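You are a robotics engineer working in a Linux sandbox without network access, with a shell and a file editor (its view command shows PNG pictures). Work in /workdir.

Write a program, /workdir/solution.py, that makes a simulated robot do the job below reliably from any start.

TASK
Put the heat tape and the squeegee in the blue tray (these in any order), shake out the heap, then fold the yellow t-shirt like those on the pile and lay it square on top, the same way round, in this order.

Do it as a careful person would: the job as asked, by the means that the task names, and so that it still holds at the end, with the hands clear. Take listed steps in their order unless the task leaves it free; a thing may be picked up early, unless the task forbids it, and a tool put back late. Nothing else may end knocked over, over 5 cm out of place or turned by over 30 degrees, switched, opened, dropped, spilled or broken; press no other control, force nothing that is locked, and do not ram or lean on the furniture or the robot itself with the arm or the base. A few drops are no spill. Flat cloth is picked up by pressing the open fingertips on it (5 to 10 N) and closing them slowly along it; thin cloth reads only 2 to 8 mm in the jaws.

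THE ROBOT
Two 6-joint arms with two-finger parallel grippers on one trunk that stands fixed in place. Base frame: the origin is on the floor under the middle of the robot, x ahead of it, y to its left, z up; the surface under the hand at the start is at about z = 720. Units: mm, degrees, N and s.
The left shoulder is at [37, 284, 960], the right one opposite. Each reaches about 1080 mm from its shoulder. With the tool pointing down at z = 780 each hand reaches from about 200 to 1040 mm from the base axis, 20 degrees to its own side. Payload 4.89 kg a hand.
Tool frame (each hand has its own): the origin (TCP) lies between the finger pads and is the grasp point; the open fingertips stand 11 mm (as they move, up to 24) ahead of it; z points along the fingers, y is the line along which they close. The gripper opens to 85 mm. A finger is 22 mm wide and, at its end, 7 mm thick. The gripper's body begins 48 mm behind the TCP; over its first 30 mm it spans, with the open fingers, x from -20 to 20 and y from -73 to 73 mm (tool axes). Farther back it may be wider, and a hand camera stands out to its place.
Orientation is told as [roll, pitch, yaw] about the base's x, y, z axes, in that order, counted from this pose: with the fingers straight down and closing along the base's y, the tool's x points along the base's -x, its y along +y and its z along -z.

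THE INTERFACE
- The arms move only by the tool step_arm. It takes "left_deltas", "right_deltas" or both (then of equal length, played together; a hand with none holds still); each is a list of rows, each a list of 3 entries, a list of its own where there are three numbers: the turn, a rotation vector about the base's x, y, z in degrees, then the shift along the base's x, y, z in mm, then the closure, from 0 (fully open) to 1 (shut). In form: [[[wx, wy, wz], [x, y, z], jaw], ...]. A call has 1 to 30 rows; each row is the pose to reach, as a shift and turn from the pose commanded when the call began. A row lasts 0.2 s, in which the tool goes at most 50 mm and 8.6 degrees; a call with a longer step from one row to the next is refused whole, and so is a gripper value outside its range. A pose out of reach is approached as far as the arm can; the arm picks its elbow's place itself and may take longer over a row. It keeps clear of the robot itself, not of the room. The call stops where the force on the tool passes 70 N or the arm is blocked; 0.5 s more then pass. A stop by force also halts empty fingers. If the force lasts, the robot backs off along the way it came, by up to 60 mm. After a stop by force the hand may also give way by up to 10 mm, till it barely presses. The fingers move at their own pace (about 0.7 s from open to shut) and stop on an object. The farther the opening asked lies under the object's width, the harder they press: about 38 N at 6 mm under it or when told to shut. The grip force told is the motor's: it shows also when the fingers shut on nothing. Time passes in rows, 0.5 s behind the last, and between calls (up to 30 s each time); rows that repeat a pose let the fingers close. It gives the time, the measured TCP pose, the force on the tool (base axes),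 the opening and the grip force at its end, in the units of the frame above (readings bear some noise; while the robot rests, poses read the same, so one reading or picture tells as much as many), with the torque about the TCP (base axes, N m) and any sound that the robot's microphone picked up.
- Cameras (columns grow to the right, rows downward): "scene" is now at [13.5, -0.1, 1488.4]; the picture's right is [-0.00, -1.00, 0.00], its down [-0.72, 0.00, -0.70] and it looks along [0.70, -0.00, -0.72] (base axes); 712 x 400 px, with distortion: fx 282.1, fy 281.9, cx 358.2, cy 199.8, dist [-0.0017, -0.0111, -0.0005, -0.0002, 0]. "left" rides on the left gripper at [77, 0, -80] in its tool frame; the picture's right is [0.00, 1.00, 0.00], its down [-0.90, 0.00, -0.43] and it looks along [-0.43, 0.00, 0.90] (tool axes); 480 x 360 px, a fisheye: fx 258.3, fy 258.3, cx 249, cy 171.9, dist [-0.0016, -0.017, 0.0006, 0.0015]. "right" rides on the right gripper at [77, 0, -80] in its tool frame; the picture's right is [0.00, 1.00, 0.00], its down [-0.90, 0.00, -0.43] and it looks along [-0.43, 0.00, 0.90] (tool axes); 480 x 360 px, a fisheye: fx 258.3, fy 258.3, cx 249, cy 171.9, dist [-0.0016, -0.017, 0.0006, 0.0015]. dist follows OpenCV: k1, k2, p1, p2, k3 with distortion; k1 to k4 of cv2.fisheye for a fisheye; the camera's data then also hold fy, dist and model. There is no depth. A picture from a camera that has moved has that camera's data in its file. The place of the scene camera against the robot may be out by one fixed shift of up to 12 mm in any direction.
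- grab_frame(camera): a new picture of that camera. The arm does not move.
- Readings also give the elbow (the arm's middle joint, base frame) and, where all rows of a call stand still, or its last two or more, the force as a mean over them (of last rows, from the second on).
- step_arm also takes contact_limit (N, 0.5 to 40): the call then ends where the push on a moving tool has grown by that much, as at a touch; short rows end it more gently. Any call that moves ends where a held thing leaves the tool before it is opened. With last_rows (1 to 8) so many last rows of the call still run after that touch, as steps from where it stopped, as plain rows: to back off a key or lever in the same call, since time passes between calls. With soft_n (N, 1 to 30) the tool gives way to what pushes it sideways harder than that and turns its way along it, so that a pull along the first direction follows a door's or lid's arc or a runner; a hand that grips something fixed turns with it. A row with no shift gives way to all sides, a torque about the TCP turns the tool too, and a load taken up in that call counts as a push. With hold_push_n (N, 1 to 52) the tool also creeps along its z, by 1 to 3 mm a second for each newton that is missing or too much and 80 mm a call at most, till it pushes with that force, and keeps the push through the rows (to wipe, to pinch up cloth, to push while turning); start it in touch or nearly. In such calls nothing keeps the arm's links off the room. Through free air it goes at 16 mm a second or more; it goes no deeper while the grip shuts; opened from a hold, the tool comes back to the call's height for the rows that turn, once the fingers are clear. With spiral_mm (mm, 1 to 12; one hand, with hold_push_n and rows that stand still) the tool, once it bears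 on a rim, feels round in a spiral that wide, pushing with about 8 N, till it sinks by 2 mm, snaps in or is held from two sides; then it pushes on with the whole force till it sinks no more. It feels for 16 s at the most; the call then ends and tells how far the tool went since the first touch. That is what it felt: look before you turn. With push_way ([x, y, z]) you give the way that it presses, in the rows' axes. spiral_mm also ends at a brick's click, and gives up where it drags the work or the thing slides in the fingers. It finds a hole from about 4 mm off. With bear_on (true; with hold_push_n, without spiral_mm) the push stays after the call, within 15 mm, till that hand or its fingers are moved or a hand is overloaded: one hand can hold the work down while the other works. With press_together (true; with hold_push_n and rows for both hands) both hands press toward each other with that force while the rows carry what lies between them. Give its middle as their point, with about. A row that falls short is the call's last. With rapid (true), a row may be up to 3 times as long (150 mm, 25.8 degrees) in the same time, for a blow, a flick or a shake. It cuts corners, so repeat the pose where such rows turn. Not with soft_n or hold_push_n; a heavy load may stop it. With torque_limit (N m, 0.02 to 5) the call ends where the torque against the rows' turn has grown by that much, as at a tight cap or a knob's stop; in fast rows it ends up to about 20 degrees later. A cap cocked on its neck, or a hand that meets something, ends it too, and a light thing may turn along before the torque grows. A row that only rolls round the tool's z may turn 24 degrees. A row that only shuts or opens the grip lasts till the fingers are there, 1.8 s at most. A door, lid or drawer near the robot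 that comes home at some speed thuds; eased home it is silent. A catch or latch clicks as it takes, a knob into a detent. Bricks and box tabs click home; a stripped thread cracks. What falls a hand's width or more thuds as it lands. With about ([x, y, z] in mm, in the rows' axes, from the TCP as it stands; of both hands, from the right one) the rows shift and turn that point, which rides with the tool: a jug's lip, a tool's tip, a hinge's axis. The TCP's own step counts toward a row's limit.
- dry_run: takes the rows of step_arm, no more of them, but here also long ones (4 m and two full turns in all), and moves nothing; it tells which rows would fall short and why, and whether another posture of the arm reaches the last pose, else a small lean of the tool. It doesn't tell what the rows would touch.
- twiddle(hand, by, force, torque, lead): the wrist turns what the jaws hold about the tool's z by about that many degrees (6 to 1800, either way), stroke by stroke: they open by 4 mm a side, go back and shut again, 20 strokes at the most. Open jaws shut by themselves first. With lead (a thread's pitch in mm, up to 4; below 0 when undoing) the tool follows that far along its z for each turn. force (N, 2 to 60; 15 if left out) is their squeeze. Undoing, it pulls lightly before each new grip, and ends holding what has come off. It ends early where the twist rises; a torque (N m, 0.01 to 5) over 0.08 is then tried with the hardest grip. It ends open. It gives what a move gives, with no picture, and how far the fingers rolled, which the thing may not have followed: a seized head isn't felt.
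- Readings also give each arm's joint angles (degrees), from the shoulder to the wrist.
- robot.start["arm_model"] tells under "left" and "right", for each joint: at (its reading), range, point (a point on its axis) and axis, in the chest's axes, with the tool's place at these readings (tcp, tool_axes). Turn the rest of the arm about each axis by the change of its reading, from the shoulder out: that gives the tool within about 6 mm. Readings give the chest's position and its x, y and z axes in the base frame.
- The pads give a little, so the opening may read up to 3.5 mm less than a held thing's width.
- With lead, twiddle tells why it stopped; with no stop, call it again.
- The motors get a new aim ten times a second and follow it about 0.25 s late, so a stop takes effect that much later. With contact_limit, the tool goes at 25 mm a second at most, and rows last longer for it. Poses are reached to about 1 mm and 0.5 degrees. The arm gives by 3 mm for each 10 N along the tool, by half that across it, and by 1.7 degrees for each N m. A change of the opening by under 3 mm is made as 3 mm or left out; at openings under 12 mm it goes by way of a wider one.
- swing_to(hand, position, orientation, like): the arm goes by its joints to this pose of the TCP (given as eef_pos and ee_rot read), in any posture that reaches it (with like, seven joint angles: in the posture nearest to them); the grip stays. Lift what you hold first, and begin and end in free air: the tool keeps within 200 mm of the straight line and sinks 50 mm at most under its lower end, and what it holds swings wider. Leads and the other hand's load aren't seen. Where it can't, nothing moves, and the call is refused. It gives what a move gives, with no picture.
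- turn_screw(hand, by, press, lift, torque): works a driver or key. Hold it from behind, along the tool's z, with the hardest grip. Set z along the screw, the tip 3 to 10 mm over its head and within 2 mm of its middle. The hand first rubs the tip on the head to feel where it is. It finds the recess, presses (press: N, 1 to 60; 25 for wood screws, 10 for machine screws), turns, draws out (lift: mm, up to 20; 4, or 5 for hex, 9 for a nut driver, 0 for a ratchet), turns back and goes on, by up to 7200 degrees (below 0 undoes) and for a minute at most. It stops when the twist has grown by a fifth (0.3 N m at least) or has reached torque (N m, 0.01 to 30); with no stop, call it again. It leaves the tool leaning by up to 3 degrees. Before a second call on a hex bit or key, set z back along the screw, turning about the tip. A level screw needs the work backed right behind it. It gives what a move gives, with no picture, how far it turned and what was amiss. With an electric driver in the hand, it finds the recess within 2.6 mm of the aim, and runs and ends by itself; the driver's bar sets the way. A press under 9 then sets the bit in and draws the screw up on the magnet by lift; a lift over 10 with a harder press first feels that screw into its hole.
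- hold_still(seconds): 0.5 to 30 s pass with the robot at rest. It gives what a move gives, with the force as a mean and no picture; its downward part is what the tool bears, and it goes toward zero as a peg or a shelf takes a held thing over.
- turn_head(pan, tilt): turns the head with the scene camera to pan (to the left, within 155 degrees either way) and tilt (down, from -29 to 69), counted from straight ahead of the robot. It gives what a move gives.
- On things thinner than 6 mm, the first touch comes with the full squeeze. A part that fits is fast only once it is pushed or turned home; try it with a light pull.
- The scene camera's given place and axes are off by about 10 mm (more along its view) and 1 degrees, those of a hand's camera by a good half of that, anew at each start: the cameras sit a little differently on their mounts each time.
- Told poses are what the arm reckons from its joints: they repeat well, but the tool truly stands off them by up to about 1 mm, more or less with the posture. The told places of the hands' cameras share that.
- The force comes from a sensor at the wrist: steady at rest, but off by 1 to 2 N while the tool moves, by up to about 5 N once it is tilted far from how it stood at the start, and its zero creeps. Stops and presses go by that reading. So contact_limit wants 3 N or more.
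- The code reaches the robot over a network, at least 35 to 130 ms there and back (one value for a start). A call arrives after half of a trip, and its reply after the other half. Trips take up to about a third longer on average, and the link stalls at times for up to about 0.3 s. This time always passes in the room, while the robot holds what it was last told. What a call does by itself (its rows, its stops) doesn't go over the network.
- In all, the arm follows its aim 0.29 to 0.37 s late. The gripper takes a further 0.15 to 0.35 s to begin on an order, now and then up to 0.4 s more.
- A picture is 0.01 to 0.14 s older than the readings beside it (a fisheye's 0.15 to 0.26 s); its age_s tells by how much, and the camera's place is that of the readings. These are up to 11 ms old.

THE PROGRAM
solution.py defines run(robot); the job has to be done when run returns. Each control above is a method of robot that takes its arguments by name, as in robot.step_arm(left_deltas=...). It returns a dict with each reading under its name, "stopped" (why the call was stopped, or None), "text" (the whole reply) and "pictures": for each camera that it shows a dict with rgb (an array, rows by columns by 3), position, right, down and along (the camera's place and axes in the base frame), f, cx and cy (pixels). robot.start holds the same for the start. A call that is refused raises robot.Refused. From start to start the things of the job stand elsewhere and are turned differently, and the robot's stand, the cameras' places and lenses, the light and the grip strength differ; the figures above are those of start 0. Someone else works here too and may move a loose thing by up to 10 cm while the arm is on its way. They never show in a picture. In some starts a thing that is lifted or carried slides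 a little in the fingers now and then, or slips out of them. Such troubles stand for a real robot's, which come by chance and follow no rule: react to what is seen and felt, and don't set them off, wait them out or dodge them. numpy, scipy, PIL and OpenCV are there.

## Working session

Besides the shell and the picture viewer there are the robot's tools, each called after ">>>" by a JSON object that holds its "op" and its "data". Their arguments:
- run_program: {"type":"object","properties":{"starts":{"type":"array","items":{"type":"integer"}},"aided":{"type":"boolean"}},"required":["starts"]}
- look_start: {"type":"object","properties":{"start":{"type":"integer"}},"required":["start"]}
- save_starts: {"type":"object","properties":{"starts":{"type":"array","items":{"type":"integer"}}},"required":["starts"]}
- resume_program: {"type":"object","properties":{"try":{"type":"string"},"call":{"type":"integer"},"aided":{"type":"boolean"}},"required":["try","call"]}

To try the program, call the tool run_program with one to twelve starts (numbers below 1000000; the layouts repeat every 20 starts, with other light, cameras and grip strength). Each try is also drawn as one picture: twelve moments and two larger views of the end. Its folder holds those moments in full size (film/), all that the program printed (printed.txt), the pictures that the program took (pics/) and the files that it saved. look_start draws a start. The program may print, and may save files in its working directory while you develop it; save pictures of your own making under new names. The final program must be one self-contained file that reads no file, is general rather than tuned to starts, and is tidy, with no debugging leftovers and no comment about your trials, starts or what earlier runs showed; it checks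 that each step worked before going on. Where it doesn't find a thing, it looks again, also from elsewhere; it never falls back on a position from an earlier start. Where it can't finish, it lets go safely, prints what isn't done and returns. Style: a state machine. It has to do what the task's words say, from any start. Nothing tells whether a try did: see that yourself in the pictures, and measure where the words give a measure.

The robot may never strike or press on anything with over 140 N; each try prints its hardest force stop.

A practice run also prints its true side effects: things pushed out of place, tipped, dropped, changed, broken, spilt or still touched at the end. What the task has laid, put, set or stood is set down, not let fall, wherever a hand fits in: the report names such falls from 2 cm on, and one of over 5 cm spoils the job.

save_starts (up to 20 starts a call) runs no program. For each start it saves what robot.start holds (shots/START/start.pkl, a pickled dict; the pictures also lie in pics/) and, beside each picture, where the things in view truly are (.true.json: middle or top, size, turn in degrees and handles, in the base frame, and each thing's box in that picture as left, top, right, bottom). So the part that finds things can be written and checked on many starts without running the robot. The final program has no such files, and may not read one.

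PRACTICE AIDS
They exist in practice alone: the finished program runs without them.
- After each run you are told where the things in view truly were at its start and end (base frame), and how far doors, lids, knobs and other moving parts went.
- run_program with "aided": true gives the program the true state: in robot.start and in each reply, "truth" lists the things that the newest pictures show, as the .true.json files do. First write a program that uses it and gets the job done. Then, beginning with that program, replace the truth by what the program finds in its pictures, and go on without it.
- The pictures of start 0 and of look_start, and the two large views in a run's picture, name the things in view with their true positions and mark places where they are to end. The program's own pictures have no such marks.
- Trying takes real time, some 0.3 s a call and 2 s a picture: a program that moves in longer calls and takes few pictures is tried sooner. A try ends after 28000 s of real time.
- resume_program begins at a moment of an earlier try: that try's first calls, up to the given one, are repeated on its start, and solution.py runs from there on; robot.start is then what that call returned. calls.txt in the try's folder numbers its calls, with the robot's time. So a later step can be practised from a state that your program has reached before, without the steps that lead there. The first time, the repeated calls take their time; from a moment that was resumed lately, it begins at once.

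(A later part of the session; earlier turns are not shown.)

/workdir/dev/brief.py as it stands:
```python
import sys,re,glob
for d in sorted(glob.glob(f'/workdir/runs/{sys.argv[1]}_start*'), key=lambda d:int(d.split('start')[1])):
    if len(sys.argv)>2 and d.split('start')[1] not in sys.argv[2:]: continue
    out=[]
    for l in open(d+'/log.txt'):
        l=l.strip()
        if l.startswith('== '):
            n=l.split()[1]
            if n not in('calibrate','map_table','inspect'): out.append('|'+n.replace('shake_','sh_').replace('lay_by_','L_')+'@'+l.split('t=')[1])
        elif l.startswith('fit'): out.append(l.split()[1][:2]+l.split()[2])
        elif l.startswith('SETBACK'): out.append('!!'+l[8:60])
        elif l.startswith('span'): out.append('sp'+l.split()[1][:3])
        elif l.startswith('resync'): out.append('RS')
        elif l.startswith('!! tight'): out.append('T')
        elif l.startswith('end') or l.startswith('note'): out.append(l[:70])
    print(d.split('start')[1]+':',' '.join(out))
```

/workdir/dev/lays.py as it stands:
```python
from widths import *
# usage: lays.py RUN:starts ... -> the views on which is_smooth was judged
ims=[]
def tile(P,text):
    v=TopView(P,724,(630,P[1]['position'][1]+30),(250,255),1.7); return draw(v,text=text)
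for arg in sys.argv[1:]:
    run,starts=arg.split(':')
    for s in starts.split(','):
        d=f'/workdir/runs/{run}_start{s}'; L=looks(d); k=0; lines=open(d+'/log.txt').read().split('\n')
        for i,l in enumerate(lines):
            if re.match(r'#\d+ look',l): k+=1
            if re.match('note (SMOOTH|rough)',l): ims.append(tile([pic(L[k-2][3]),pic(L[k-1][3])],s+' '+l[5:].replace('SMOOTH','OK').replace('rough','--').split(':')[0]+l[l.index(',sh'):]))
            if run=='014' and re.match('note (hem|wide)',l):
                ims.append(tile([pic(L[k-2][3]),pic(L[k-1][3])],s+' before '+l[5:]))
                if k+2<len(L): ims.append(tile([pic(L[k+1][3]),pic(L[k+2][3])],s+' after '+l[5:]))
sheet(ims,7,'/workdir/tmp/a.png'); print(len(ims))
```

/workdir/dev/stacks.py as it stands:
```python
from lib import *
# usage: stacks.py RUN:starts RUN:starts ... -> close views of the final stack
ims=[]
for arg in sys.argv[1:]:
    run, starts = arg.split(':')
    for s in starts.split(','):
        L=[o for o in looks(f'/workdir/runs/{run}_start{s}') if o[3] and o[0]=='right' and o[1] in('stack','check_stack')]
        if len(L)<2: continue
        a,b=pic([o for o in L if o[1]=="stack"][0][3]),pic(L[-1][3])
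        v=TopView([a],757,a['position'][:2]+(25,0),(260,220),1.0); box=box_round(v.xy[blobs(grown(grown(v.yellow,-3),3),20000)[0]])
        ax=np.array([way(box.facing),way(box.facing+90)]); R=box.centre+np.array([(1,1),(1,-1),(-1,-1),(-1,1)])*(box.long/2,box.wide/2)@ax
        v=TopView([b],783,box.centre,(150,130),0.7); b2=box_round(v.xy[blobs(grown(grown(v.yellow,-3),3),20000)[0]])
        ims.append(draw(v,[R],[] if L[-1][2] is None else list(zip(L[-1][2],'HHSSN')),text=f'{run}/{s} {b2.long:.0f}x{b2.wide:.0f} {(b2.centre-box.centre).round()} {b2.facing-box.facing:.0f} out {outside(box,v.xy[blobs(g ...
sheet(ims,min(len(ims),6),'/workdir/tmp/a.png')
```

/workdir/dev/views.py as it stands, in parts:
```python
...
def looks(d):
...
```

>>> {"op": "run_program", "data": {"starts": [212,213,214,215,216,217,218,219,220,221,222,223]}}

```text
start 212: the program ran to its end; ended at 449 s after 256 calls; force stops 0; side effects: none; picture: runs/019_start212/film.png
truly, at the start (base frame, mm): heat tape middle [767.0, -351.0, 739.0], turned -105.0 degrees; tee tray top [848.0, -434.0, 733.0], turned -105.0 degrees; squeegee middle [738.0, -457.0, 740.0], turned -105.0 degrees; yellow t-shirt middle [641.0, -18.0, 748.0], its own corners (two of the hem, then the upper outer ends) [[651.0, -82.0, 722.0], [718.0, -19.0, 722.0], [729.0, 20.0, 721.0], [585.0, -93.0, 721.0]], the middle of its top edge [617.0, 81.0, 722.0], 20% lying open; folded yellow t-shirt middle [579.0, -366.0, 760.0], turned -104.0 degrees; shirt board middle [674.0, -388.0, 724.0], turned -105.0 degrees; folded yellow t-shirt middle [577.0, -365.0, 739.0], turned -106.0 degrees; blue tray middle [848.0, -434.0, 744.0], turned -105.0 degrees; napkin middle [701.0, 353.0, 738.0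], its own corners [[625.0, 434.0, 725.0], [630.0, 275.0, 724.0], [775.0, 264.0, 734.0], [774.0, 433.0, 725.0]], 36% lying open; white bin middle [702.0, 355.0, 740.0], turned -90.0 degrees
truly, at the end (base frame, mm): heat tape middle [859.0, -403.0, 743.0], turned -105.0 degrees; tee tray top [848.0, -434.0, 733.0], turned -105.0 degrees; squeegee middle [839.0, -471.0, 744.0], turned -105.0 degrees; yellow t-shirt middle [567.0, -360.0, 785.0], its own corners (two of the hem, then the upper outer ends) [[669.0, -341.0, 777.0], [667.0, -429.0, 776.0], [578.0, -398.0, 782.0], [621.0, -322.0, 782.0]], the middle of its top edge [675.0, -382.0, 772.0], 25% lying open; folded yellow t-shirt middle [579.0, -366.0, 760.0], turned -104.0 degrees; folded yellow t-shirt middle [577.0, -365.0, 739.0], turned -106.0 degrees; shirt board middle [674.0, -388.0, 724.0], turned -105.0 degrees; napkin middle [701.0, 353.0, 738.0], its own corners [[625.0, 434.0, 725.0], [630.0, 275.0, 724.0], [775.0, 264.0, 734.0], [774.0, 433.0, 725.0]], 36% lying open; white bin middle [702.0, 355.0, 740.0], turned -90.0 degrees
Setback: the right hand holds no cloth.
Done.

start 213: the program ran to its end; ended at 539 s after 286 calls; force stops 0; side effects: none; picture: runs/019_start213/film.png
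truly, at the start (base frame, mm): heat tape middle [765.0, -287.0, 739.0], turned -84.0 degrees; tee tray top [871.0, -337.0, 733.0], turned -84.0 degrees; squeegee middle [776.0, -397.0, 740.0], turned -84.0 degrees; yellow t-shirt middle [641.0, 54.0, 748.0], its own corners (two of the hem, then the upper outer ends) [[639.0, 119.0, 722.0], [565.0, 65.0, 722.0], [548.0, 28.0, 721.0], [706.0, 120.0, 721.0]], the middle of its top edge [651.0, -48.0, 722.0], 20% lying open; folded yellow t-shirt middle [595.0, -368.0, 760.0], turned -83.0 degrees; folded yellow t-shirt middle [595.0, -360.0, 739.0], turned -86.0 degrees; shirt board middle [692.0, -355.0, 724.0], turned -84.0 degrees; blue tray middle [871.0, -337.0, 744.0], turned -84.0 degrees; napkin middle [702.0, 403.0, 738.0], its own corners [[626.0, 484.0, 725.0], [630.0, 325.0, 724.0], [775.0, 313.0, 734.0], [775.0, 483.0, 725.0]], 36% lying open; white bin middle [702.0, 405.0, 740.0], turned -90.0 degrees
truly, at the end (base frame, mm): heat tape middle [869.0, -303.0, 743.0], turned -84.0 degrees; tee tray top [871.0, -337.0, 733.0], turned -84.0 degrees; squeegee middle [874.0, -376.0, 744.0], turned -84.0 degrees; yellow t-shirt middle [583.0, -363.0, 786.0], its own corners (two of the hem, then the upper outer ends) [[680.0, -306.0, 781.0], [681.0, -388.0, 780.0], [617.0, -393.0, 790.0], [637.0, -316.0, 793.0]], the middle of its top edge [695.0, -344.0, 774.0], 26% lying open; folded yellow t-shirt middle [595.0, -368.0, 760.0], turned -83.0 degrees; folded yellow t-shirt middle [595.0, -360.0, 739.0], turned -86.0 degrees; napkin middle [702.0, 403.0, 738.0], its own corners [[626.0, 484.0, 725.0], [630.0, 325.0, 724.0], [775.0, 313.0, 734.0], [775.0, 483.0, 725.0]], 36% lying open; white bin middle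 [702.0, 405.0, 740.0], turned -90.0 degrees; shirt board middle [692.0, -355.0, 724.0], turned -84.0 degrees
Done.

start 214: the program ran to its end; ended at 525 s after 294 calls; force stops 0; side effects: none; picture: runs/019_start214/film.png
truly, at the start (base frame, mm): heat tape middle [777.0, -320.0, 739.0], turned -97.0 degrees; tee tray top [869.0, -392.0, 733.0], turned -97.0 degrees; squeegee middle [763.0, -429.0, 740.0], turned -97.0 degrees; yellow t-shirt middle [632.0, 35.0, 748.0], its own corners (two of the hem, then the upper outer ends) [[590.0, -15.0, 722.0], [681.0, -24.0, 722.0], [718.0, -8.0, 721.0], [539.0, 29.0, 721.0]], the middle of its top edge [693.0, 117.0, 722.0], 20% lying open; folded yellow t-shirt middle [593.0, -361.0, 760.0], turned -96.0 degrees; napkin middle [702.0, 403.0, 738.0], its own corners [[626.0, 484.0, 725.0], [630.0, 325.0, 724.0], [775.0, 313.0, 734.0], [775.0, 483.0, 725.0]], 36% lying open; white bin middle [702.0, 405.0, 740.0], turned -90.0 degrees; folded yellow t-shirt middle [592.0, -363.0, 739.0], turned -98.0 degrees; shirt board middle [690.0, -370.0, 724.0], turned -97.0 degrees; blue tray middle [869.0, -392.0, 744.0], turned -97.0 degrees
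truly, at the end (base frame, mm): heat tape middle [874.0, -358.0, 743.0], turned -157.0 degrees; tee tray top [869.0, -392.0, 733.0], turned -97.0 degrees; squeegee middle [864.0, -429.0, 744.0], turned -97.0 degrees; yellow t-shirt middle [582.0, -359.0, 785.0], its own corners (two of the hem, then the upper outer ends) [[689.0, -317.0, 777.0], [679.0, -421.0, 775.0], [614.0, -401.0, 782.0], [639.0, -316.0, 783.0]], the middle of its top edge [682.0, -378.0, 775.0], 26% lying open; folded yellow t-shirt middle [593.0, -361.0, 760.0], turned -96.0 degrees; folded yellow t-shirt middle [592.0, -363.0, 739.0], turned -98.0 degrees; napkin middle [702.0, 403.0, 738.0], its own corners [[626.0, 484.0, 725.0], [630.0, 325.0, 724.0], [775.0, 313.0, 734.0], [775.0, 483.0, 725.0]], 36% lying open; white bin middle [702.0, 405.0, 740.0], turned -90.0 degrees; shirt board middle [690.0, -370.0, 724.0], turned -97.0 degrees
Setback: something is in the way of the fingers at the heat tape.
Setback: the right hand holds no cloth.
Not done: laying the t-shirt smooth and square on the pile.

start 215: the program ran to its end; ended at 649 s after 338 calls; force stops 0; side effects: none; picture: runs/019_start215/film.png
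truly, at the start (base frame, mm): heat tape middle [741.0, -288.0, 739.0], turned -92.0 degrees; tee tray top [839.0, -351.0, 733.0], turned -92.0 degrees; squeegee middle [737.0, -397.0, 740.0], turned -92.0 degrees; yellow t-shirt middle [631.0, 49.0, 748.0], its own corners (two of the hem, then the upper outer ends) [[572.0, 77.0, 722.0], [585.0, -13.0, 722.0], [610.0, -45.0, 721.0], [602.0, 137.0, 721.0]], the middle of its top edge [725.0, 10.0, 722.0], 20% lying open; folded yellow t-shirt middle [562.0, -345.0, 760.0], turned -91.0 degrees; folded yellow t-shirt middle [560.0, -343.0, 739.0], turned -93.0 degrees; shirt board middle [659.0, -345.0, 724.0], turned -92.0 degrees; napkin middle [702.0, 403.0, 738.0], its own corners [[626.0, 484.0, 725.0], [630.0, 325.0, 724.0], [775.0, 313.0, 734.0], [775.0, 483.0, 725.0]], 36% lying open; white bin middle [702.0, 405.0, 740.0], turned -90.0 degrees
truly, at the end (base frame, mm): heat tape middle [841.0, -318.0, 743.0], turned -92.0 degrees; tee tray top [839.0, -351.0, 733.0], turned -92.0 degrees; squeegee middle [839.0, -389.0, 744.0], turned -92.0 degrees; yellow t-shirt middle [550.0, -348.0, 784.0], its own corners (two of the hem, then the upper outer ends) [[654.0, -313.0, 776.0], [655.0, -416.0, 780.0], [616.0, -350.0, 788.0], [564.0, -309.0, 779.0]], the middle of its top edge [653.0, -348.0, 774.0], 27% lying open; folded yellow t-shirt middle [562.0, -345.0, 760.0], turned -91.0 degrees; folded yellow t-shirt middle [560.0, -343.0, 739.0], turned -93.0 degrees; shirt board middle [659.0, -345.0, 724.0], turned -92.0 degrees; napkin middle [702.0, 403.0, 738.0], its own corners [[626.0, 484.0, 725.0], [630.0, 325.0, 724.0], [775.0, 313.0, 734.0], [775.0, 483.0, 725.0]], 36% lying open; white bin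 middle [702.0, 405.0, 740.0], turned -90.0 degrees
Done.

start 216: the program ran to its end; ended at 642 s after 361 calls; force stops 0; side effects: none; picture: runs/019_start216/film.png
truly, at the start (base frame, mm): heat tape middle [744.0, -298.0, 739.0], turned -98.0 degrees; tee tray top [835.0, -372.0, 733.0], turned -98.0 degrees; squeegee middle [728.0, -407.0, 740.0], turned -98.0 degrees; yellow t-shirt middle [632.0, 35.0, 748.0], its own corners (two of the hem, then the upper outer ends) [[590.0, -15.0, 722.0], [682.0, -24.0, 722.0], [719.0, -7.0, 721.0], [539.0, 28.0, 721.0]], the middle of its top edge [692.0, 118.0, 722.0], 20% lying open; folded yellow t-shirt middle [560.0, -335.0, 760.0], turned -97.0 degrees; folded yellow t-shirt middle [558.0, -338.0, 739.0], turned -100.0 degrees; shirt board middle [657.0, -346.0, 724.0], turned -98.0 degrees; napkin middle [702.0, 403.0, 738.0], its own corners [[626.0, 484.0, 725.0], [630.0, 325.0, 724.0], [775.0, 313.0, 734.0], [775.0, 483.0, 725.0]], 36% lying open; white bin middle [702.0, 405.0, 740.0], turned -90.0 degrees; blue tray middle [835.0, -372.0, 744.0], turned -98.0 degrees
truly, at the end (base frame, mm): heat tape middle [841.0, -340.0, 743.0], turned -101.0 degrees; tee tray top [835.0, -372.0, 733.0], turned -98.0 degrees; squeegee middle [829.0, -410.0, 744.0], turned -98.0 degrees; yellow t-shirt middle [545.0, -335.0, 784.0], its own corners (two of the hem, then the upper outer ends) [[634.0, -324.0, 780.0], [636.0, -402.0, 779.0], [588.0, -406.0, 783.0], [578.0, -303.0, 780.0]], the middle of its top edge [657.0, -336.0, 772.0], 27% lying open; folded yellow t-shirt middle [560.0, -335.0, 760.0], turned -97.0 degrees; folded yellow t-shirt middle [558.0, -338.0, 739.0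], turned -100.0 degrees; shirt board middle [657.0, -346.0, 724.0], turned -98.0 degrees; napkin middle [702.0, 403.0, 738.0], its own corners [[626.0, 484.0, 725.0], [630.0, 325.0, 724.0], [775.0, 313.0, 734.0], [775.0, 483.0, 725.0]], 36% lying open; white bin middle [702.0, 405.0, 740.0], turned -90.0 degrees
Setback: the heat tape is not between the fingers.
Not done: laying the t-shirt smooth and square on the pile.

start 217: the program ran to its end; ended at 391 s after 225 calls; force stops 0; side effects: none; picture: runs/019_start217/film.png
truly, at the start (base frame, mm): heat tape middle [775.0, -341.0, 739.0], turned -97.0 degrees; tee tray top [867.0, -413.0, 733.0], turned -97.0 degrees; squeegee middle [761.0, -450.0, 740.0], turned -97.0 degrees; yellow t-shirt middle [647.0, 51.0, 748.0], its own corners (two of the hem, then the upper outer ends) [[683.0, 106.0, 722.0], [591.0, 104.0, 722.0], [556.0, 83.0, 721.0], [738.0, 69.0, 721.0]], the middle of its top edge [597.0, -38.0, 722.0], 20% lying open; folded yellow t-shirt middle [592.0, -381.0, 760.0], turned -96.0 degrees; shirt board middle [688.0, -391.0, 724.0], turned -97.0 degrees; folded yellow t-shirt middle [590.0, -383.0, 739.0], turned -99.0 degrees; blue tray middle [867.0, -413.0, 744.0], turned -97.0 degrees; napkin middle [702.0, 403.0, 738.0], its own corners [[626.0, 484.0, 725.0], [630.0, 325.0, 724.0], [775.0, 313.0, 734.0], [775.0, 483.0, 725.0]], 36% lying open; white bin middle [702.0, 405.0, 740.0], turned -90.0 degrees
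truly, at the end (base frame, mm): heat tape middle [871.0, -380.0, 743.0], turned -97.0 degrees; tee tray top [867.0, -413.0, 733.0], turned -97.0 degrees; squeegee middle [862.0, -450.0, 744.0], turned -97.0 degrees; yellow t-shirt middle [576.0, -376.0, 785.0], its own corners (two of the hem, then the upper outer ends) [[671.0, -358.0, 779.0], [674.0, -409.0, 776.0], [599.0, -415.0, 780.0], [628.0, -350.0, 785.0]], the middle of its top edge [689.0, -377.0, 772.0], 26% lying open; folded yellow t-shirt middle [592.0, -381.0, 760.0], turned -96.0 degrees; folded yellow t-shirt middle [590.0, -383.0, 739.0], turned -99.0 degrees; napkin middle [702.0, 403.0, 738.0], its own corners [[626.0, 484.0, 725.0], [630.0, 325.0, 724.0], [775.0, 313.0, 734.0], [775.0, 483.0, 725.0]], 36% lying open; shirt board middle [688.0, -391.0, 724.0], turned -97.0 degrees; white bin middle [702.0, 405.0, 740.0], turned -90.0 degrees
Done.

start 218: the program ran to its end; ended at 524 s after 279 calls; force stops 0; side effects: none; picture: runs/019_start218/film.png
truly, at the start (base frame, mm): heat tape middle [779.0, -298.0, 739.0], turned -96.0 degrees; tee tray top [872.0, -369.0, 733.0], turned -96.0 degrees; squeegee middle [767.0, -408.0, 740.0], turned -96.0 degrees; yellow t-shirt middle [633.0, 51.0, 748.0], its own corners (two of the hem, then the upper outer ends) [[582.0, 92.0, 722.0], [574.0, 1.0, 722.0], [590.0, -36.0, 721.0], [625.0, 143.0, 721.0]], the middle of its top edge [715.0, -9.0, 722.0], 21% lying open; folded yellow t-shirt middle [596.0, -341.0, 760.0], turned -95.0 degrees; folded yellow t-shirt middle [594.0, -343.0, 739.0], turned -98.0 degrees; napkin middle [702.0, 403.0, 738.0], its own corners [[626.0, 484.0, 725.0], [630.0, 325.0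, 724.0], [775.0, 313.0, 734.0], [775.0, 483.0, 725.0]], 36% lying open; white bin middle [702.0, 405.0, 740.0], turned -90.0 degrees; shirt board middle [693.0, -349.0, 724.0], turned -96.0 degrees
truly, at the end (base frame, mm): heat tape middle [878.0, -335.0, 743.0], turned -96.0 degrees; tee tray top [872.0, -369.0, 733.0], turned -96.0 degrees; squeegee middle [868.0, -406.0, 744.0], turned -96.0 degrees; yellow t-shirt middle [580.0, -338.0, 784.0], its own corners (two of the hem, then the upper outer ends) [[685.0, -309.0, 776.0], [682.0, -373.0, 776.0], [625.0, -371.0, 784.0], [624.0, -320.0, 786.0]], the middle of its top edge [691.0, -331.0, 773.0], 25% lying open; folded yellow t-shirt middle [596.0, -341.0, 760.0], turned -95.0 degrees; folded yellow t-shirt middle [594.0, -343.0, 739.0], turned -98.0 degrees; napkin middle [702.0, 403.0, 738.0], its own corners [[626.0, 484.0, 725.0], [630.0, 325.0, 724.0], [775.0, 313.0, 734.0], [775.0, 483.0, 725.0]], 36% lying open; white bin middle [702.0, 405.0, 740.0], turned -90.0 degrees; shirt board middle [693.0, -349.0, 724.0], turned -96.0 degrees
Done.

start 219: the program ran to its end; ended at 453 s after 274 calls; force stops 0; side effects: none; picture: runs/019_start219/film.png
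truly, at the start (base frame, mm): heat tape middle [726.0, -281.0, 739.0], turned -91.0 degrees; tee tray top [825.0, -343.0, 733.0], turned -91.0 degrees; squeegee middle [724.0, -391.0, 740.0], turned -91.0 degrees; yellow t-shirt middle [630.0, 40.0, 748.0], its own corners (two of the hem, then the upper outer ends) [[569.0, 14.0, 722.0], [646.0, -36.0, 722.0], [687.0, -38.0, 721.0], [544.0, 76.0, 721.0]], the middle of its top edge [721.0, 86.0, 722.0], 20% lying open; folded yellow t-shirt middle [548.0, -342.0, 760.0], turned -90.0 degrees; shirt board middle [645.0, -340.0, 724.0], turned -91.0 degrees; folded yellow t-shirt middle [546.0, -339.0, 739.0], turned -92.0 degrees; blue tray middle [825.0, -343.0, 744.0], turned -91.0 degrees; napkin middle [702.0, 403.0, 738.0], its own corners [[626.0, 484.0, 725.0], [630.0, 325.0, 724.0], [775.0, 313.0, 734.0], [775.0, 483.0, 725.0]], 36% lying open; white bin middle [702.0, 405.0, 740.0], turned -90.0 degrees
truly, at the end (base frame, mm): heat tape middle [827.0, -310.0, 743.0], turned -91.0 degrees; tee tray top [825.0, -343.0, 733.0], turned -91.0 degrees; squeegee middle [825.0, -381.0, 744.0], turned -91.0 degrees; yellow t-shirt middle [532.0, -341.0, 786.0], its own corners (two of the hem, then the upper outer ends) [[630.0, -304.0, 778.0], [618.0, -371.0, 779.0], [552.0, -374.0, 786.0], [589.0, -293.0, 784.0]], the middle of its top edge [643.0, -332.0, 773.0], 25% lying open; folded yellow t-shirt middle [548.0, -342.0, 760.0], turned -90.0 degrees; folded yellow t-shirt middle [546.0, -339.0, 739.0], turned -92.0 degrees; shirt board middle [645.0, -340.0, 724.0], turned -91.0 degrees; napkin middle [702.0, 403.0, 738.0], its own corners [[626.0, 484.0, 725.0], [630.0, 325.0, 724.0], [775.0, 313.0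, 734.0], [775.0, 483.0, 725.0]], 36% lying open; white bin middle [702.0, 405.0, 740.0], turned -90.0 degrees
Done.

start 220: the program ran to its end; ended at 832 s after 400 calls; force stops 0; side effects: none; picture: runs/019_start220/film.png
truly, at the start (base frame, mm): heat tape middle [756.0, -330.0, 739.0], turned -102.0 degrees; tee tray top [842.0, -410.0, 733.0], turned -102.0 degrees; squeegee middle [734.0, -438.0, 740.0], turned -102.0 degrees; yellow t-shirt middle [630.0, 46.0, 748.0], its own corners (two of the hem, then the upper outer ends) [[565.0, 59.0, 722.0], [601.0, -25.0, 722.0], [634.0, -50.0, 721.0], [579.0, 125.0, 721.0]], the middle of its top edge [731.0, 33.0, 722.0], 20% lying open; folded yellow t-shirt middle [570.0, -355.0, 760.0], turned -101.0 degrees; folded yellow t-shirt middle [568.0, -356.0, 739.0], turned -103.0 degrees; shirt board middle [666.0, -373.0, 724.0], turned -102.0 degrees; blue tray middle [842.0, -410.0, 744.0], turned -102.0 degrees; napkin middle [701.0, 403.0, 738.0], its own corners [[625.0, 484.0, 725.0], [630.0, 325.0, 724.0], [775.0, 314.0, 734.0], [774.0, 483.0, 725.0]], 36% lying open; white bin middle [702.0, 405.0, 740.0], turned -90.0 degrees
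truly, at the end (base frame, mm): heat tape middle [850.0, -377.0, 743.0], turned -102.0 degrees; tee tray top [842.0, -410.0, 733.0], turned -102.0 degrees; squeegee middle [834.0, -447.0, 744.0], turned -102.0 degrees; yellow t-shirt middle [555.0, -355.0, 784.0], its own corners (two of the hem, then the upper outer ends) [[660.0, -344.0, 777.0], [638.0, -437.0, 781.0], [588.0, -406.0, 788.0], [601.0, -349.0, 787.0]], the middle of its top edge [667.0, -369.0, 772.0], 27% lying open; folded yellow t-shirt middle [570.0, -355.0, 760.0], turned -101.0 degrees; folded yellow t-shirt middle [568.0, -356.0, 739.0], turned -103.0 degrees; shirt board middle [666.0, -373.0, 724.0], turned -102.0 degrees; napkin middle [701.0, 403.0, 738.0], its own corners [[625.0, 484.0, 725.0], [630.0, 325.0, 724.0], [775.0, 314.0, 734.0], [774.0, 483.0, 725.0]], 36% lying open; white bin middle [702.0, 405.0, 740.0], turned -90.0 degrees
Not done: laying the t-shirt smooth and square on the pile.

start 221: the program ran to its end; ended at 511 s after 292 calls; force stops 0; side effects: none; picture: runs/019_start221/film.png
truly, at the start (base frame, mm): heat tape middle [777.0, -285.0, 739.0], turned -94.0 degrees; tee tray top [873.0, -351.0, 733.0], turned -94.0 degrees; squeegee middle [770.0, -395.0, 740.0], turned -94.0 degrees; yellow t-shirt middle [635.0, 52.0, 748.0], its own corners (two of the hem, then the upper outer ends) [[596.0, 105.0, 722.0], [565.0, 18.0, 722.0], [573.0, -22.0, 721.0], [650.0, 144.0, 721.0]], the middle of its top edge [701.0, -25.0, 722.0], 20% lying open; folded yellow t-shirt middle [596.0, -337.0, 760.0], turned -92.0 degrees; folded yellow t-shirt middle [595.0, -336.0, 739.0], turned -95.0 degrees; shirt board middle [693.0,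 -340.0, 724.0], turned -94.0 degrees; blue tray middle [873.0, -351.0, 744.0], turned -94.0 degrees; napkin middle [702.0, 403.0, 738.0], its own corners [[626.0, 484.0, 725.0], [630.0, 325.0, 724.0], [775.0, 313.0, 734.0], [775.0, 483.0, 725.0]], 36% lying open; white bin middle [702.0, 405.0, 740.0], turned -90.0 degrees
truly, at the end (base frame, mm): heat tape middle [878.0, -318.0, 743.0], turned -94.0 degrees; tee tray top [873.0, -351.0, 733.0], turned -94.0 degrees; squeegee middle [871.0, -389.0, 744.0], turned -93.0 degrees; yellow t-shirt middle [588.0, -339.0, 784.0], its own corners (two of the hem, then the upper outer ends) [[695.0, -295.0, 776.0], [684.0, -379.0, 778.0], [623.0, -390.0, 780.0], [653.0, -324.0, 778.0]], the middle of its top edge [700.0, -348.0, 772.0], 27% lying open; folded yellow t-shirt middle [596.0, -337.0, 760.0], turned -92.0 degrees; folded yellow t-shirt middle [595.0, -336.0, 739.0], turned -95.0 degrees; napkin middle [702.0, 403.0, 738.0], its own corners [[626.0, 484.0, 725.0], [630.0, 325.0, 724.0], [775.0, 313.0, 734.0], [775.0, 483.0, 725.0]], 36% lying open; white bin middle [702.0, 405.0, 740.0], turned -90.0 degrees; shirt board middle [693.0, -340.0, 724.0], turned -94.0 degrees
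Setback: the arms were stopped: stopped in row 5 (right hand): the held thing left the tool; the commanded pose is now the measured one.
Done.

start 222: the program ran to its end; ended at 428 s after 269 calls; force stops 0; side effects: none; picture: runs/019_start222/film.png
truly, at the start (base frame, mm): heat tape middle [747.0, -279.0, 739.0], turned -90.0 degrees; tee tray top [847.0, -340.0, 733.0], turned -90.0 degrees; squeegee middle [747.0, -389.0, 740.0], turned -90.0 degrees; yellow t-shirt middle [641.0, 54.0, 748.0], its own corners (two of the hem, then the upper outer ends) [[642.0, 119.0, 722.0], [566.0, 68.0, 722.0], [548.0, 32.0, 721.0], [709.0, 118.0, 721.0]], the middle of its top edge [647.0, -48.0, 722.0], 20% lying open; napkin middle [702.0, 403.0, 738.0], its own corners [[626.0, 484.0, 725.0], [630.0, 325.0, 724.0], [775.0, 313.0, 734.0], [775.0, 483.0, 725.0]], 36% lying open; folded yellow t-shirt middle [570.0, -341.0, 760.0], turned -89.0 degrees; white bin middle [702.0, 405.0, 740.0], turned -90.0 degrees; folded yellow t-shirt middle [568.0, -338.0, 739.0], turned -92.0 degrees; shirt board middle [667.0, -339.0, 724.0], turned -90.0 degrees; blue tray middle [847.0, -340.0, 744.0], turned -90.0 degrees
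truly, at the end (base frame, mm): heat tape middle [849.0, -306.0, 743.0], turned -90.0 degrees; tee tray top [847.0, -340.0, 733.0], turned -90.0 degrees; squeegee middle [847.0, -378.0, 744.0], turned -90.0 degrees; yellow t-shirt middle [553.0, -345.0, 786.0], its own corners (two of the hem, then the upper outer ends) [[637.0, -323.0, 781.0], [653.0, -396.0, 777.0], [596.0, -386.0, 791.0], [597.0, -368.0, 804.0]], the middle of its top edge [662.0, -337.0, 772.0], 26% lying open; folded yellow t-shirt middle [570.0, -341.0, 760.0], turned -89.0 degrees; folded yellow t-shirt middle [568.0, -338.0, 739.0], turned -92.0 degrees; napkin middle [702.0, 403.0, 738.0], its own corners [[626.0, 484.0, 725.0], [630.0, 325.0, 724.0], [775.0, 313.0, 734.0], [775.0, 483.0, 725.0]], 36% lying open; shirt board middle [667.0, -339.0, 724.0], turned -90.0 degrees; white bin middle [702.0, 405.0, 740.0], turned -90.0 degrees
Setback: the squeegee is not between the fingers.
Done.

start 223: the program ran to its end; ended at 887 s after 459 calls; force stops 0; side effects: none; picture: runs/019_start223/film.png
truly, at the start (base frame, mm): heat tape middle [745.0, -290.0, 739.0], turned -90.0 degrees; tee tray top [845.0, -349.0, 733.0], turned -90.0 degrees; squeegee middle [745.0, -400.0, 740.0], turned -90.0 degrees; yellow t-shirt middle [648.0, 50.0, 748.0], its own corners (two of the hem, then the upper outer ends) [[690.0, 100.0, 722.0], [599.0, 110.0, 722.0], [562.0, 94.0, 721.0], [741.0, 57.0, 721.0]], the middle of its top edge [587.0, -31.0, 722.0], 21% lying open; folded yellow t-shirt middle [568.0, -353.0, 760.0], turned -89.0 degrees; folded yellow t-shirt middle [566.0, -350.0, 739.0], turned -91.0 degrees; shirt board middle [665.0, -350.0, 724.0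], turned -90.0 degrees; blue tray middle [845.0, -349.0, 744.0], turned -90.0 degrees; napkin middle [701.0, 403.0, 738.0], its own corners [[625.0, 484.0, 725.0], [630.0, 325.0, 724.0], [775.0, 314.0, 734.0], [774.0, 483.0, 725.0]], 36% lying open; white bin middle [702.0, 405.0, 740.0], turned -90.0 degrees
truly, at the end (base frame, mm): heat tape middle [846.0, -316.0, 743.0], turned -90.0 degrees; tee tray top [845.0, -349.0, 733.0], turned -90.0 degrees; squeegee middle [846.0, -388.0, 744.0], turned -90.0 degrees; yellow t-shirt middle [554.0, -358.0, 784.0], its own corners (two of the hem, then the upper outer ends) [[645.0, -328.0, 780.0], [653.0, -414.0, 775.0], [621.0, -429.0, 792.0], [575.0, -337.0, 778.0]], the middle of its top edge [663.0, -337.0, 774.0], 27% lying open; folded yellow t-shirt middle [568.0, -353.0, 760.0], turned -89.0 degrees; folded yellow t-shirt middle [566.0, -350.0, 739.0], turned -91.0 degrees; shirt board middle [665.0, -350.0, 724.0], turned -90.0 degrees; napkin middle [701.0, 403.0, 738.0], its own corners [[625.0, 484.0, 725.0], [630.0, 325.0, 724.0], [775.0, 314.0, 734.0], [774.0, 483.0, 725.0]], 36% lying open; white bin middle [702.0, 405.0, 740.0], turned -90.0 degrees
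Done.
```

```bash
cd /workdir; cp -r src old/src_019; cd dev; python3 brief.py 019 2>&1 | sed -e 's/|stow@[0-9]* //g' -e 's/|take_heap@[0-9]* |sh_and_pass@[0-9]* //' -e 's/note //g' -e 's/sh_by_corner@[0-9]* |L_ends/C/g' | cut -c1-800; grep -H "   pile\|   print" ../runs/019_*/log.txt | awk -F'start' '{print $2}' | sed -e 's/\/log.txt://' | grep -v "jut 0\." | awk '{k=$1; a[k]=b[k]; b[k]=$0} END{for(k in b){print a[k]; print b[k]}}' | cut -c1-130 | sort; python3 stacks.py 019:212,213,214,215,216,217,218,219,220,221,222,223
```

```text
212: |L_ends@155 sp516 fl1.04 fo0.11 SS |L_top@197 sp493 !!the right hand holds no cloth |recover@223 |L_ends@225 sp502 fl1.76 fo0.21 SS |L_top@270 sp496 fl1.06 fo0.13 |L_hem@308 fl0.21 rough1.1:196/202,sh1.1,L430,c4,h159 |fold_side@336 |fold_side@356 |fold_half@379 packet:218x184,j4 |stack@402 |check_stack@427 end 448.8
213: |L_ends@167 sp497 fl2.75 fo0.15 SS |L_top@206 sp406 fl1.09 fo0.11 |L_hem@244 fl0.29 rough1.7:177/208,sh3.0,L430,c2,h154 SS |L_top@274 sp385 fl0.95 fo0.22 |L_hem@312 fl0.26 rough1.6:181/206,sh1.0,L432,c0,h158 SS |L_top@341 sp375 fl0.95 fo0.24 |L_hem@380 fl0.28 rough1.4:187/202,sh0.2,L434,c6,h159 |fold_side@414 |fold_side@435 |fold_half@462 packet:222x189,j2 |stack@490 |check_stack@515 end 538.8
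214: !!something is in the way of the fingers at the heat t |recover@51 |L_ends@199 sp434 !!the right hand holds no cloth |recover@229 |L_ends@231 sp413 fl5.30 fo0.52 |C@290 sp528 fl2.34 fo0.14 SS |L_top@330 sp508 fl1.00 fo0.06 |L_hem@368 fl0.20 rough1.0:199/202,sh1.0,L437,c5,h159 |fold_side@397 |fold_side@419 |fold_half@444 packet:216x179,j1 |stack@473 |check_stack@503 end 525.4
215: |L_ends@161 sp477 fl3.19 fo0.16 |C@219 sp485 fl3.52 fo0.37 |C@278 sp489 fl1.72 fo0.15 |C@334 sp456 fl2.13 fo0.12 SS |L_top@376 sp431 fl1.17 fo0.15 |L_hem@414 fl0.25 rough1.6:221/181,sh-3.1,L432,c2,h154 SS |L_top@449 sp417 fl1.13 fo0.18 |L_hem@488 fl0.26 rough1.2:198/195,sh-2.5,L435,c1,h156 |fold_side@526 |fold_side@547 |fold_half@569 packet:218x190,j3 |stack@598 |check_stack@625 end 649.3
216: !!the heat tape is not between the fingers |recover@56 |L_ends@201 sp500 fl2.76 fo0.41 |C@261 sp505 fl0.88 fo0.15 |L_hem@298 fl0.21 |C@340 sp478 fl2.45 fo0.23 SS |L_top@383 sp477 fl0.95 fo0.11 |L_hem@422 fl0.18 rough1.3:231/190,sh-2.5,L432,c2,h158 SS |L_top@451 sp433 fl0.73 fo0.10 |L_hem@491 fl0.21 rough1.2:205/195,sh-2.4,L436,c2,h160 |fold_side@520 |fold_side@542 |fold_half@564 packet:224x176,j4 |stack@592 |check_stack@619 end 642.0
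217: |L_ends@158 sp529 fl1.64 fo0.07 SS |L_top@200 sp499 fl1.00 fo0.11 |L_hem@241 fl0.17 SMOOTH0.9:203/203,sh0.9,L434,c6,h157 |fold_side@269 |fold_side@291 |fold_half@314 packet:222x174,j2 |stack@343 |check_stack@368 end 390.6
218: |L_ends@164 sp492 fl2.72 fo0.08 SS |L_top@206 sp335 fl0.71 fo0.42 |C@265 sp520 fl0.81 fo0.14 |L_hem@303 fl0.28 rough1.7:180/197,sh3.1,L438,c5,h152 SS |L_top@331 sp366 fl0.50 fo0.30 |L_hem@368 fl0.20 SMOOTH0.8:206/208,sh1.9,L436,c0,h161 |fold_side@402 |fold_side@423 |fold_half@448 packet:221x188,j2 |stack@475 |check_stack@501 end 523.9
219: |L_ends@157 sp407 fl3.93 fo0.21 |C@217 sp525 fl2.45 fo0.18 SS |L_top@260 sp503 fl1.25 fo0.14 |L_hem@298 fl0.21 SMOOTH1.0:201/200,sh1.6,L437,c0,h158 |fold_side@328 |fold_side@349 |fold_half@374 packet:224x178,j2 |stack@403 |check_stack@430 end 452.9
220: |L_ends@166 sp481 fl2.21 fo0.07 |C@221 sp506 fl5.30 fo0.95 |C@284 sp357 fl4.30 fo0.61 |C@342 sp358 fl3.32 fo0.52 |C@397 sp319 fl5.13 fo1.43 |C@451 sp413 fl3.03 fo0.27 |C@508 sp487 fl2.91 fo0.23 SS |L_top@551 sp454 fl1.33 fo0.09 |L_hem@596 fl0.18 rough1.2:218/195,sh-3.3,L434,c3,h157 SS |L_top@632 sp429 fl1.04 fo0.15 |L_hem@671 fl0.18 SMOOTH0.9:215/203,sh-1.8,L436,c6,h159 |fold_side@705 |fold_side@727 |fold_half@752 packet:224x181,j4 |stack@781 |check_stack@808 end 831.5
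221: !!the arms were stopped: stopped in row 5 (right hand) |recover@93 |L_ends@206 sp500 fl2.61 fo0.12 SS |L_top@248 sp405 fl1.46 fo0.24 |L_hem@289 fl0.21 rough1.7:198/214,sh5.0,L430,c5,h150 SS |L_top@317 sp452 fl0.98 fo0.11 |L_hem@356 fl0.19 SMOOTH0.9:215/202,sh0.0,L434,c2,h154 |fold_side@385 |fold_side@407 |fold_half@429 packet:218x180,j2 |stack@457 |check_stack@488 end 511.2
222: !!the squeegee is not between the fingers |recover@89 |L_ends@194 sp499 fl2.57 fo0.13 SS |L_top@236 sp436 fl0.98 fo0.14 |L_hem@272 fl0.14 SMOOTH0.5:223/214,sh1.0,L436,c6,h158 |fold_side@303 |fold_side@326 |fold_half@351 packet:224x193,j6 |stack@380 |check_stack@406 end 428.1
223: |L_ends@168 sp516 fl1.67 fo0.15 SS |L_top@209 sp504 fl1.10 fo0.11 |L_hem@246 fl0.19 rough1.0:198/202,sh0.7,L434,c6,h157 |fold_side@281 |fold_side@302 |fold_half@329 packet:222x176,j4 |stack@358 |check_stack@386 |take_off@397 |sh_and_pass@412 |L_ends@441 sp416 fl5.80 fo0.86 |C@494 sp474 fl3.55 fo0.40 |C@553 sp420 fl1.53 fo0.57 |C@602 sp516 fl2.27 fo0.15 |C@652 sp505 fl1.58 fo0.16 SS |L_top@696 sp500 fl1.14 fo0.12 |L_hem@735 fl0.19 rough1.0:210/199,sh-1.1,L434,c0,h158 |fold_side@764 |fold_side@785 |fold_half@809 packet:224x178,j2 |stack@838 |check_stack@864 end 887.3
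212   pile ([572.3, -362.5] -9.9 219.0 180.7) out 3.4 jut 5.5 crease 0.0 ()
212   print [536.5, -358.5, 798.6] was [530.3, -354.1, 764.7] off [7.1, -2.9]
213   pile ([590.7, -360.2] 9.2 224.0 187.6) out 11.0 jut 6.2 crease 0.0 ()
213   print [555.5, -374.0, 798.7] was [546.0, -372.7, 764.3] off [9.2, -2.6]
214   pile ([585.9, -356.8] -6.3 212.2 194.0) out 6.8 jut 11.6 crease 189.0 ()
214   print [548.7, -360.7, 798.0] was [543.7, -354.4, 763.2] off [5.5, -5.8]
215   pile ([553.1, -351.0] -1.6 213.0 196.6) out 15.3 jut 9.0 crease 0.0 ()
215   print [517.8, -342.9, 796.9] was [511.2, -343.5, 764.3] off [6.5, 0.7]
216   pile ([550.7, -337.7] -5.8 219.1 188.7) out 5.6 jut 9.2 crease 183.0 ()
216   print [517.2, -324.3, 797.1] was [510.7, -328.3, 763.5] off [6.0, 4.8]
217   pile ([582.6, -376.9] -2.3 218.1 184.1) out 7.2 jut 5.3 crease 52.0 ()
217   print [547.1, -374.0, 800.9] was [542.7, -375.7, 763.8] off [4.2, 2.2]
218   pile ([586.3, -335.5] -1.4 216.8 187.4) out 10.2 jut 5.0 crease 62.0 ()
218   print [546.7, -338.2, 803.3] was [544.6, -335.7, 767.0] off [2.2, -2.3]
219   pile ([541.5, -339.2] 2.8 225.9 175.2) out 1.8 jut 1.7 crease 64.0 ()
219   print [506.5, -343.8, 800.8] was [499.7, -341.7, 764.3] off [6.9, -2.2]
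220   pile ([564.5, -359.3] -11.1 221.2 187.7) out 10.4 jut 7.6 crease 250.0 ()
220   print [530.0, -345.3, 800.9] was [522.5, -344.0, 765.1] off [7.7, 0.1]
221   pile ([594.8, -334.5] -5.8 224.3 184.7) out 4.2 jut 5.7 crease 9.0 ()
221   print [555.6, -331.1, 801.2] was [548.3, -332.0, 763.6] off [7.3, 1.3]
222   pile ([561.4, -344.3] 2.8 218.2 194.0) out 5.9 jut 6.7 crease 15.0 ()
222   print [525.4, -345.4, 804.8] was [520.8, -340.6, 764.0] off [4.6, -4.8]
223   pile ([559.7, -358.1] 5.2 217.8 194.6) out 7.1 jut 10.2 crease 94.0 ()
223   print [521.4, -350.5, 798.6] was [517.6, -354.2, 764.6] off [4.0, 3.6]
```

View /workdir/tmp/a.png

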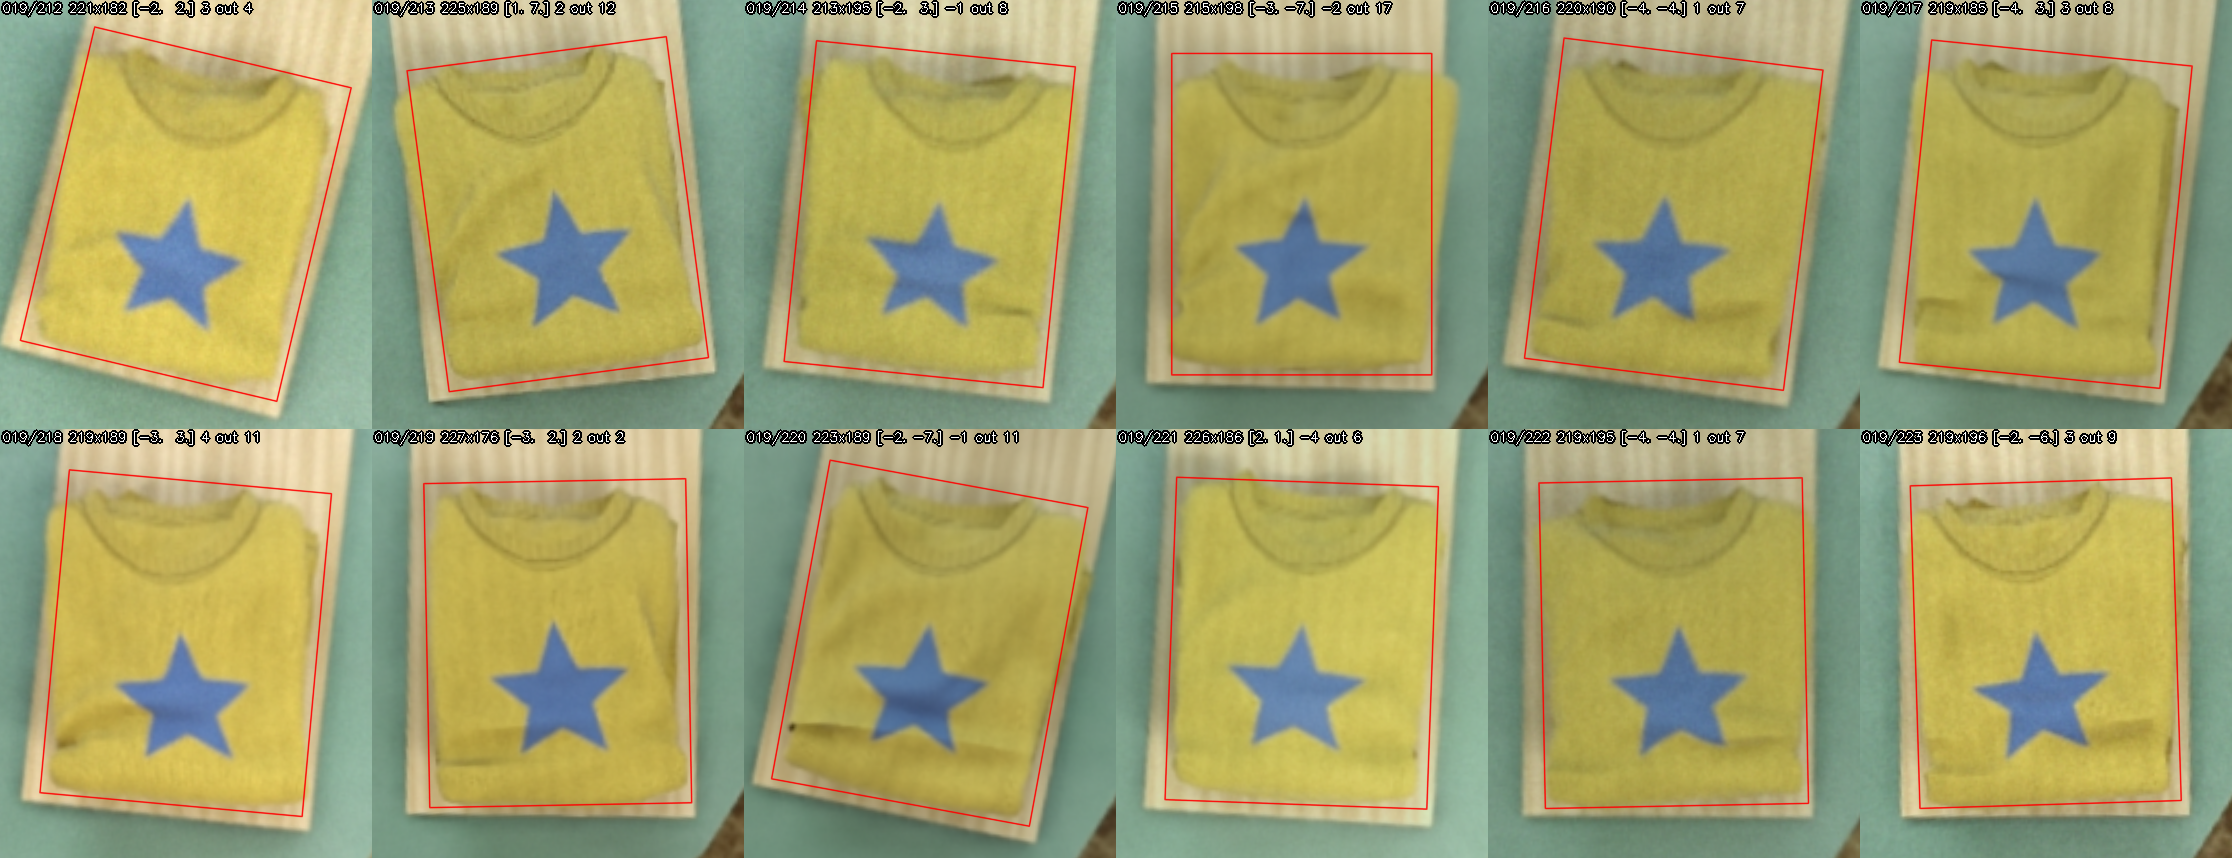

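```bash
cd /workdir/dev; python3 lays.py 019:212,213,214,215,216,217,218,219,220,221,222,223
```

```text
20
```

View /workdir/tmp/a.png

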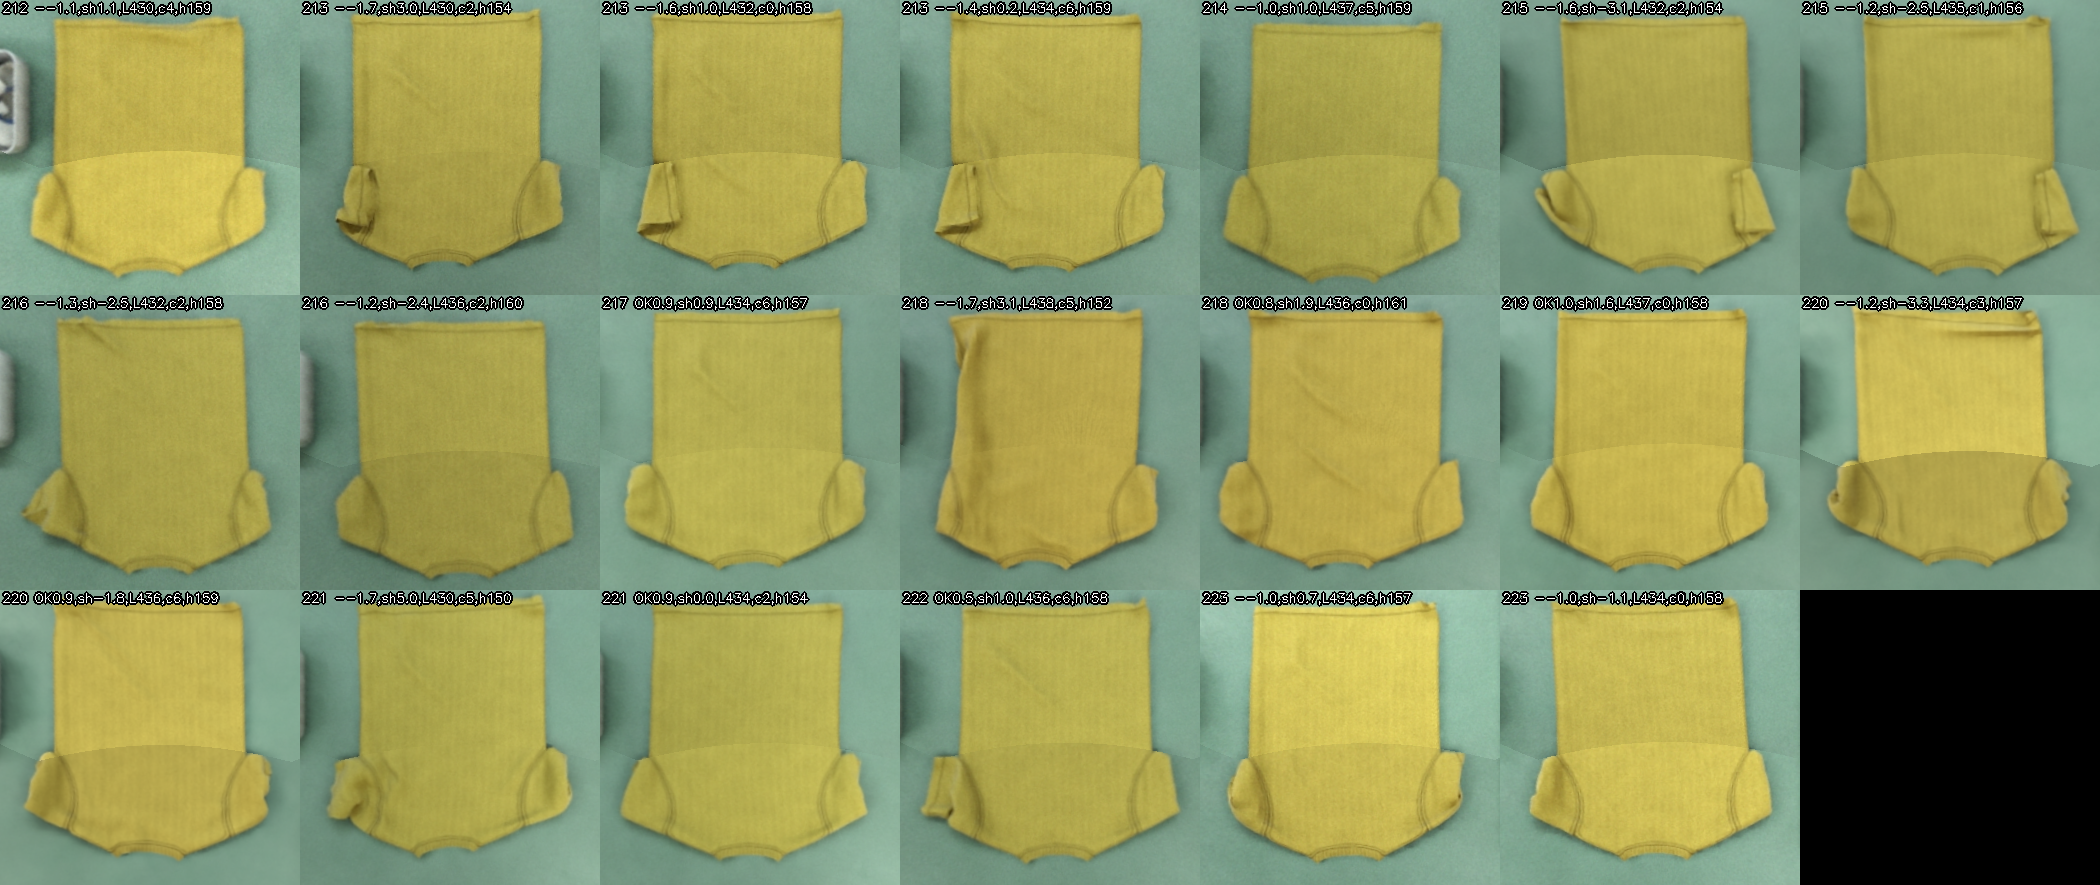

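```bash
cd /workdir; ls runs/019_start220/film runs/019_start220 | head -40; python3 - <<'E'
import cv2,glob,numpy as np,sys
sys.path.insert(0,'dev')
from views import looks,sheet
ims=[]
for s in (220,214,216,212):
    d=f'runs/019_start{s}'; L=[o for o in looks(d) if o[3]]
    for o in L[-5:-1]:
        im=cv2.imread(o[3])[:,:,::-1]
        ims.append(im)
a=cv2.imread('runs/019_start220/film.png'); print(a.shape)
E
```

```text
runs/019_start220:
calls.txt
film
film.png
log.txt
pics
printed.txt
solution.py

runs/019_start220/film:
00_0s.png
01_35s.png
02_61s.png
03_98s.png
04_138s.png
05_185s.png
06_272s.png
07_342s.png
08_482s.png
09_671s.png
10_750s.png
11_832s.png
(1000, 1280, 3)
```

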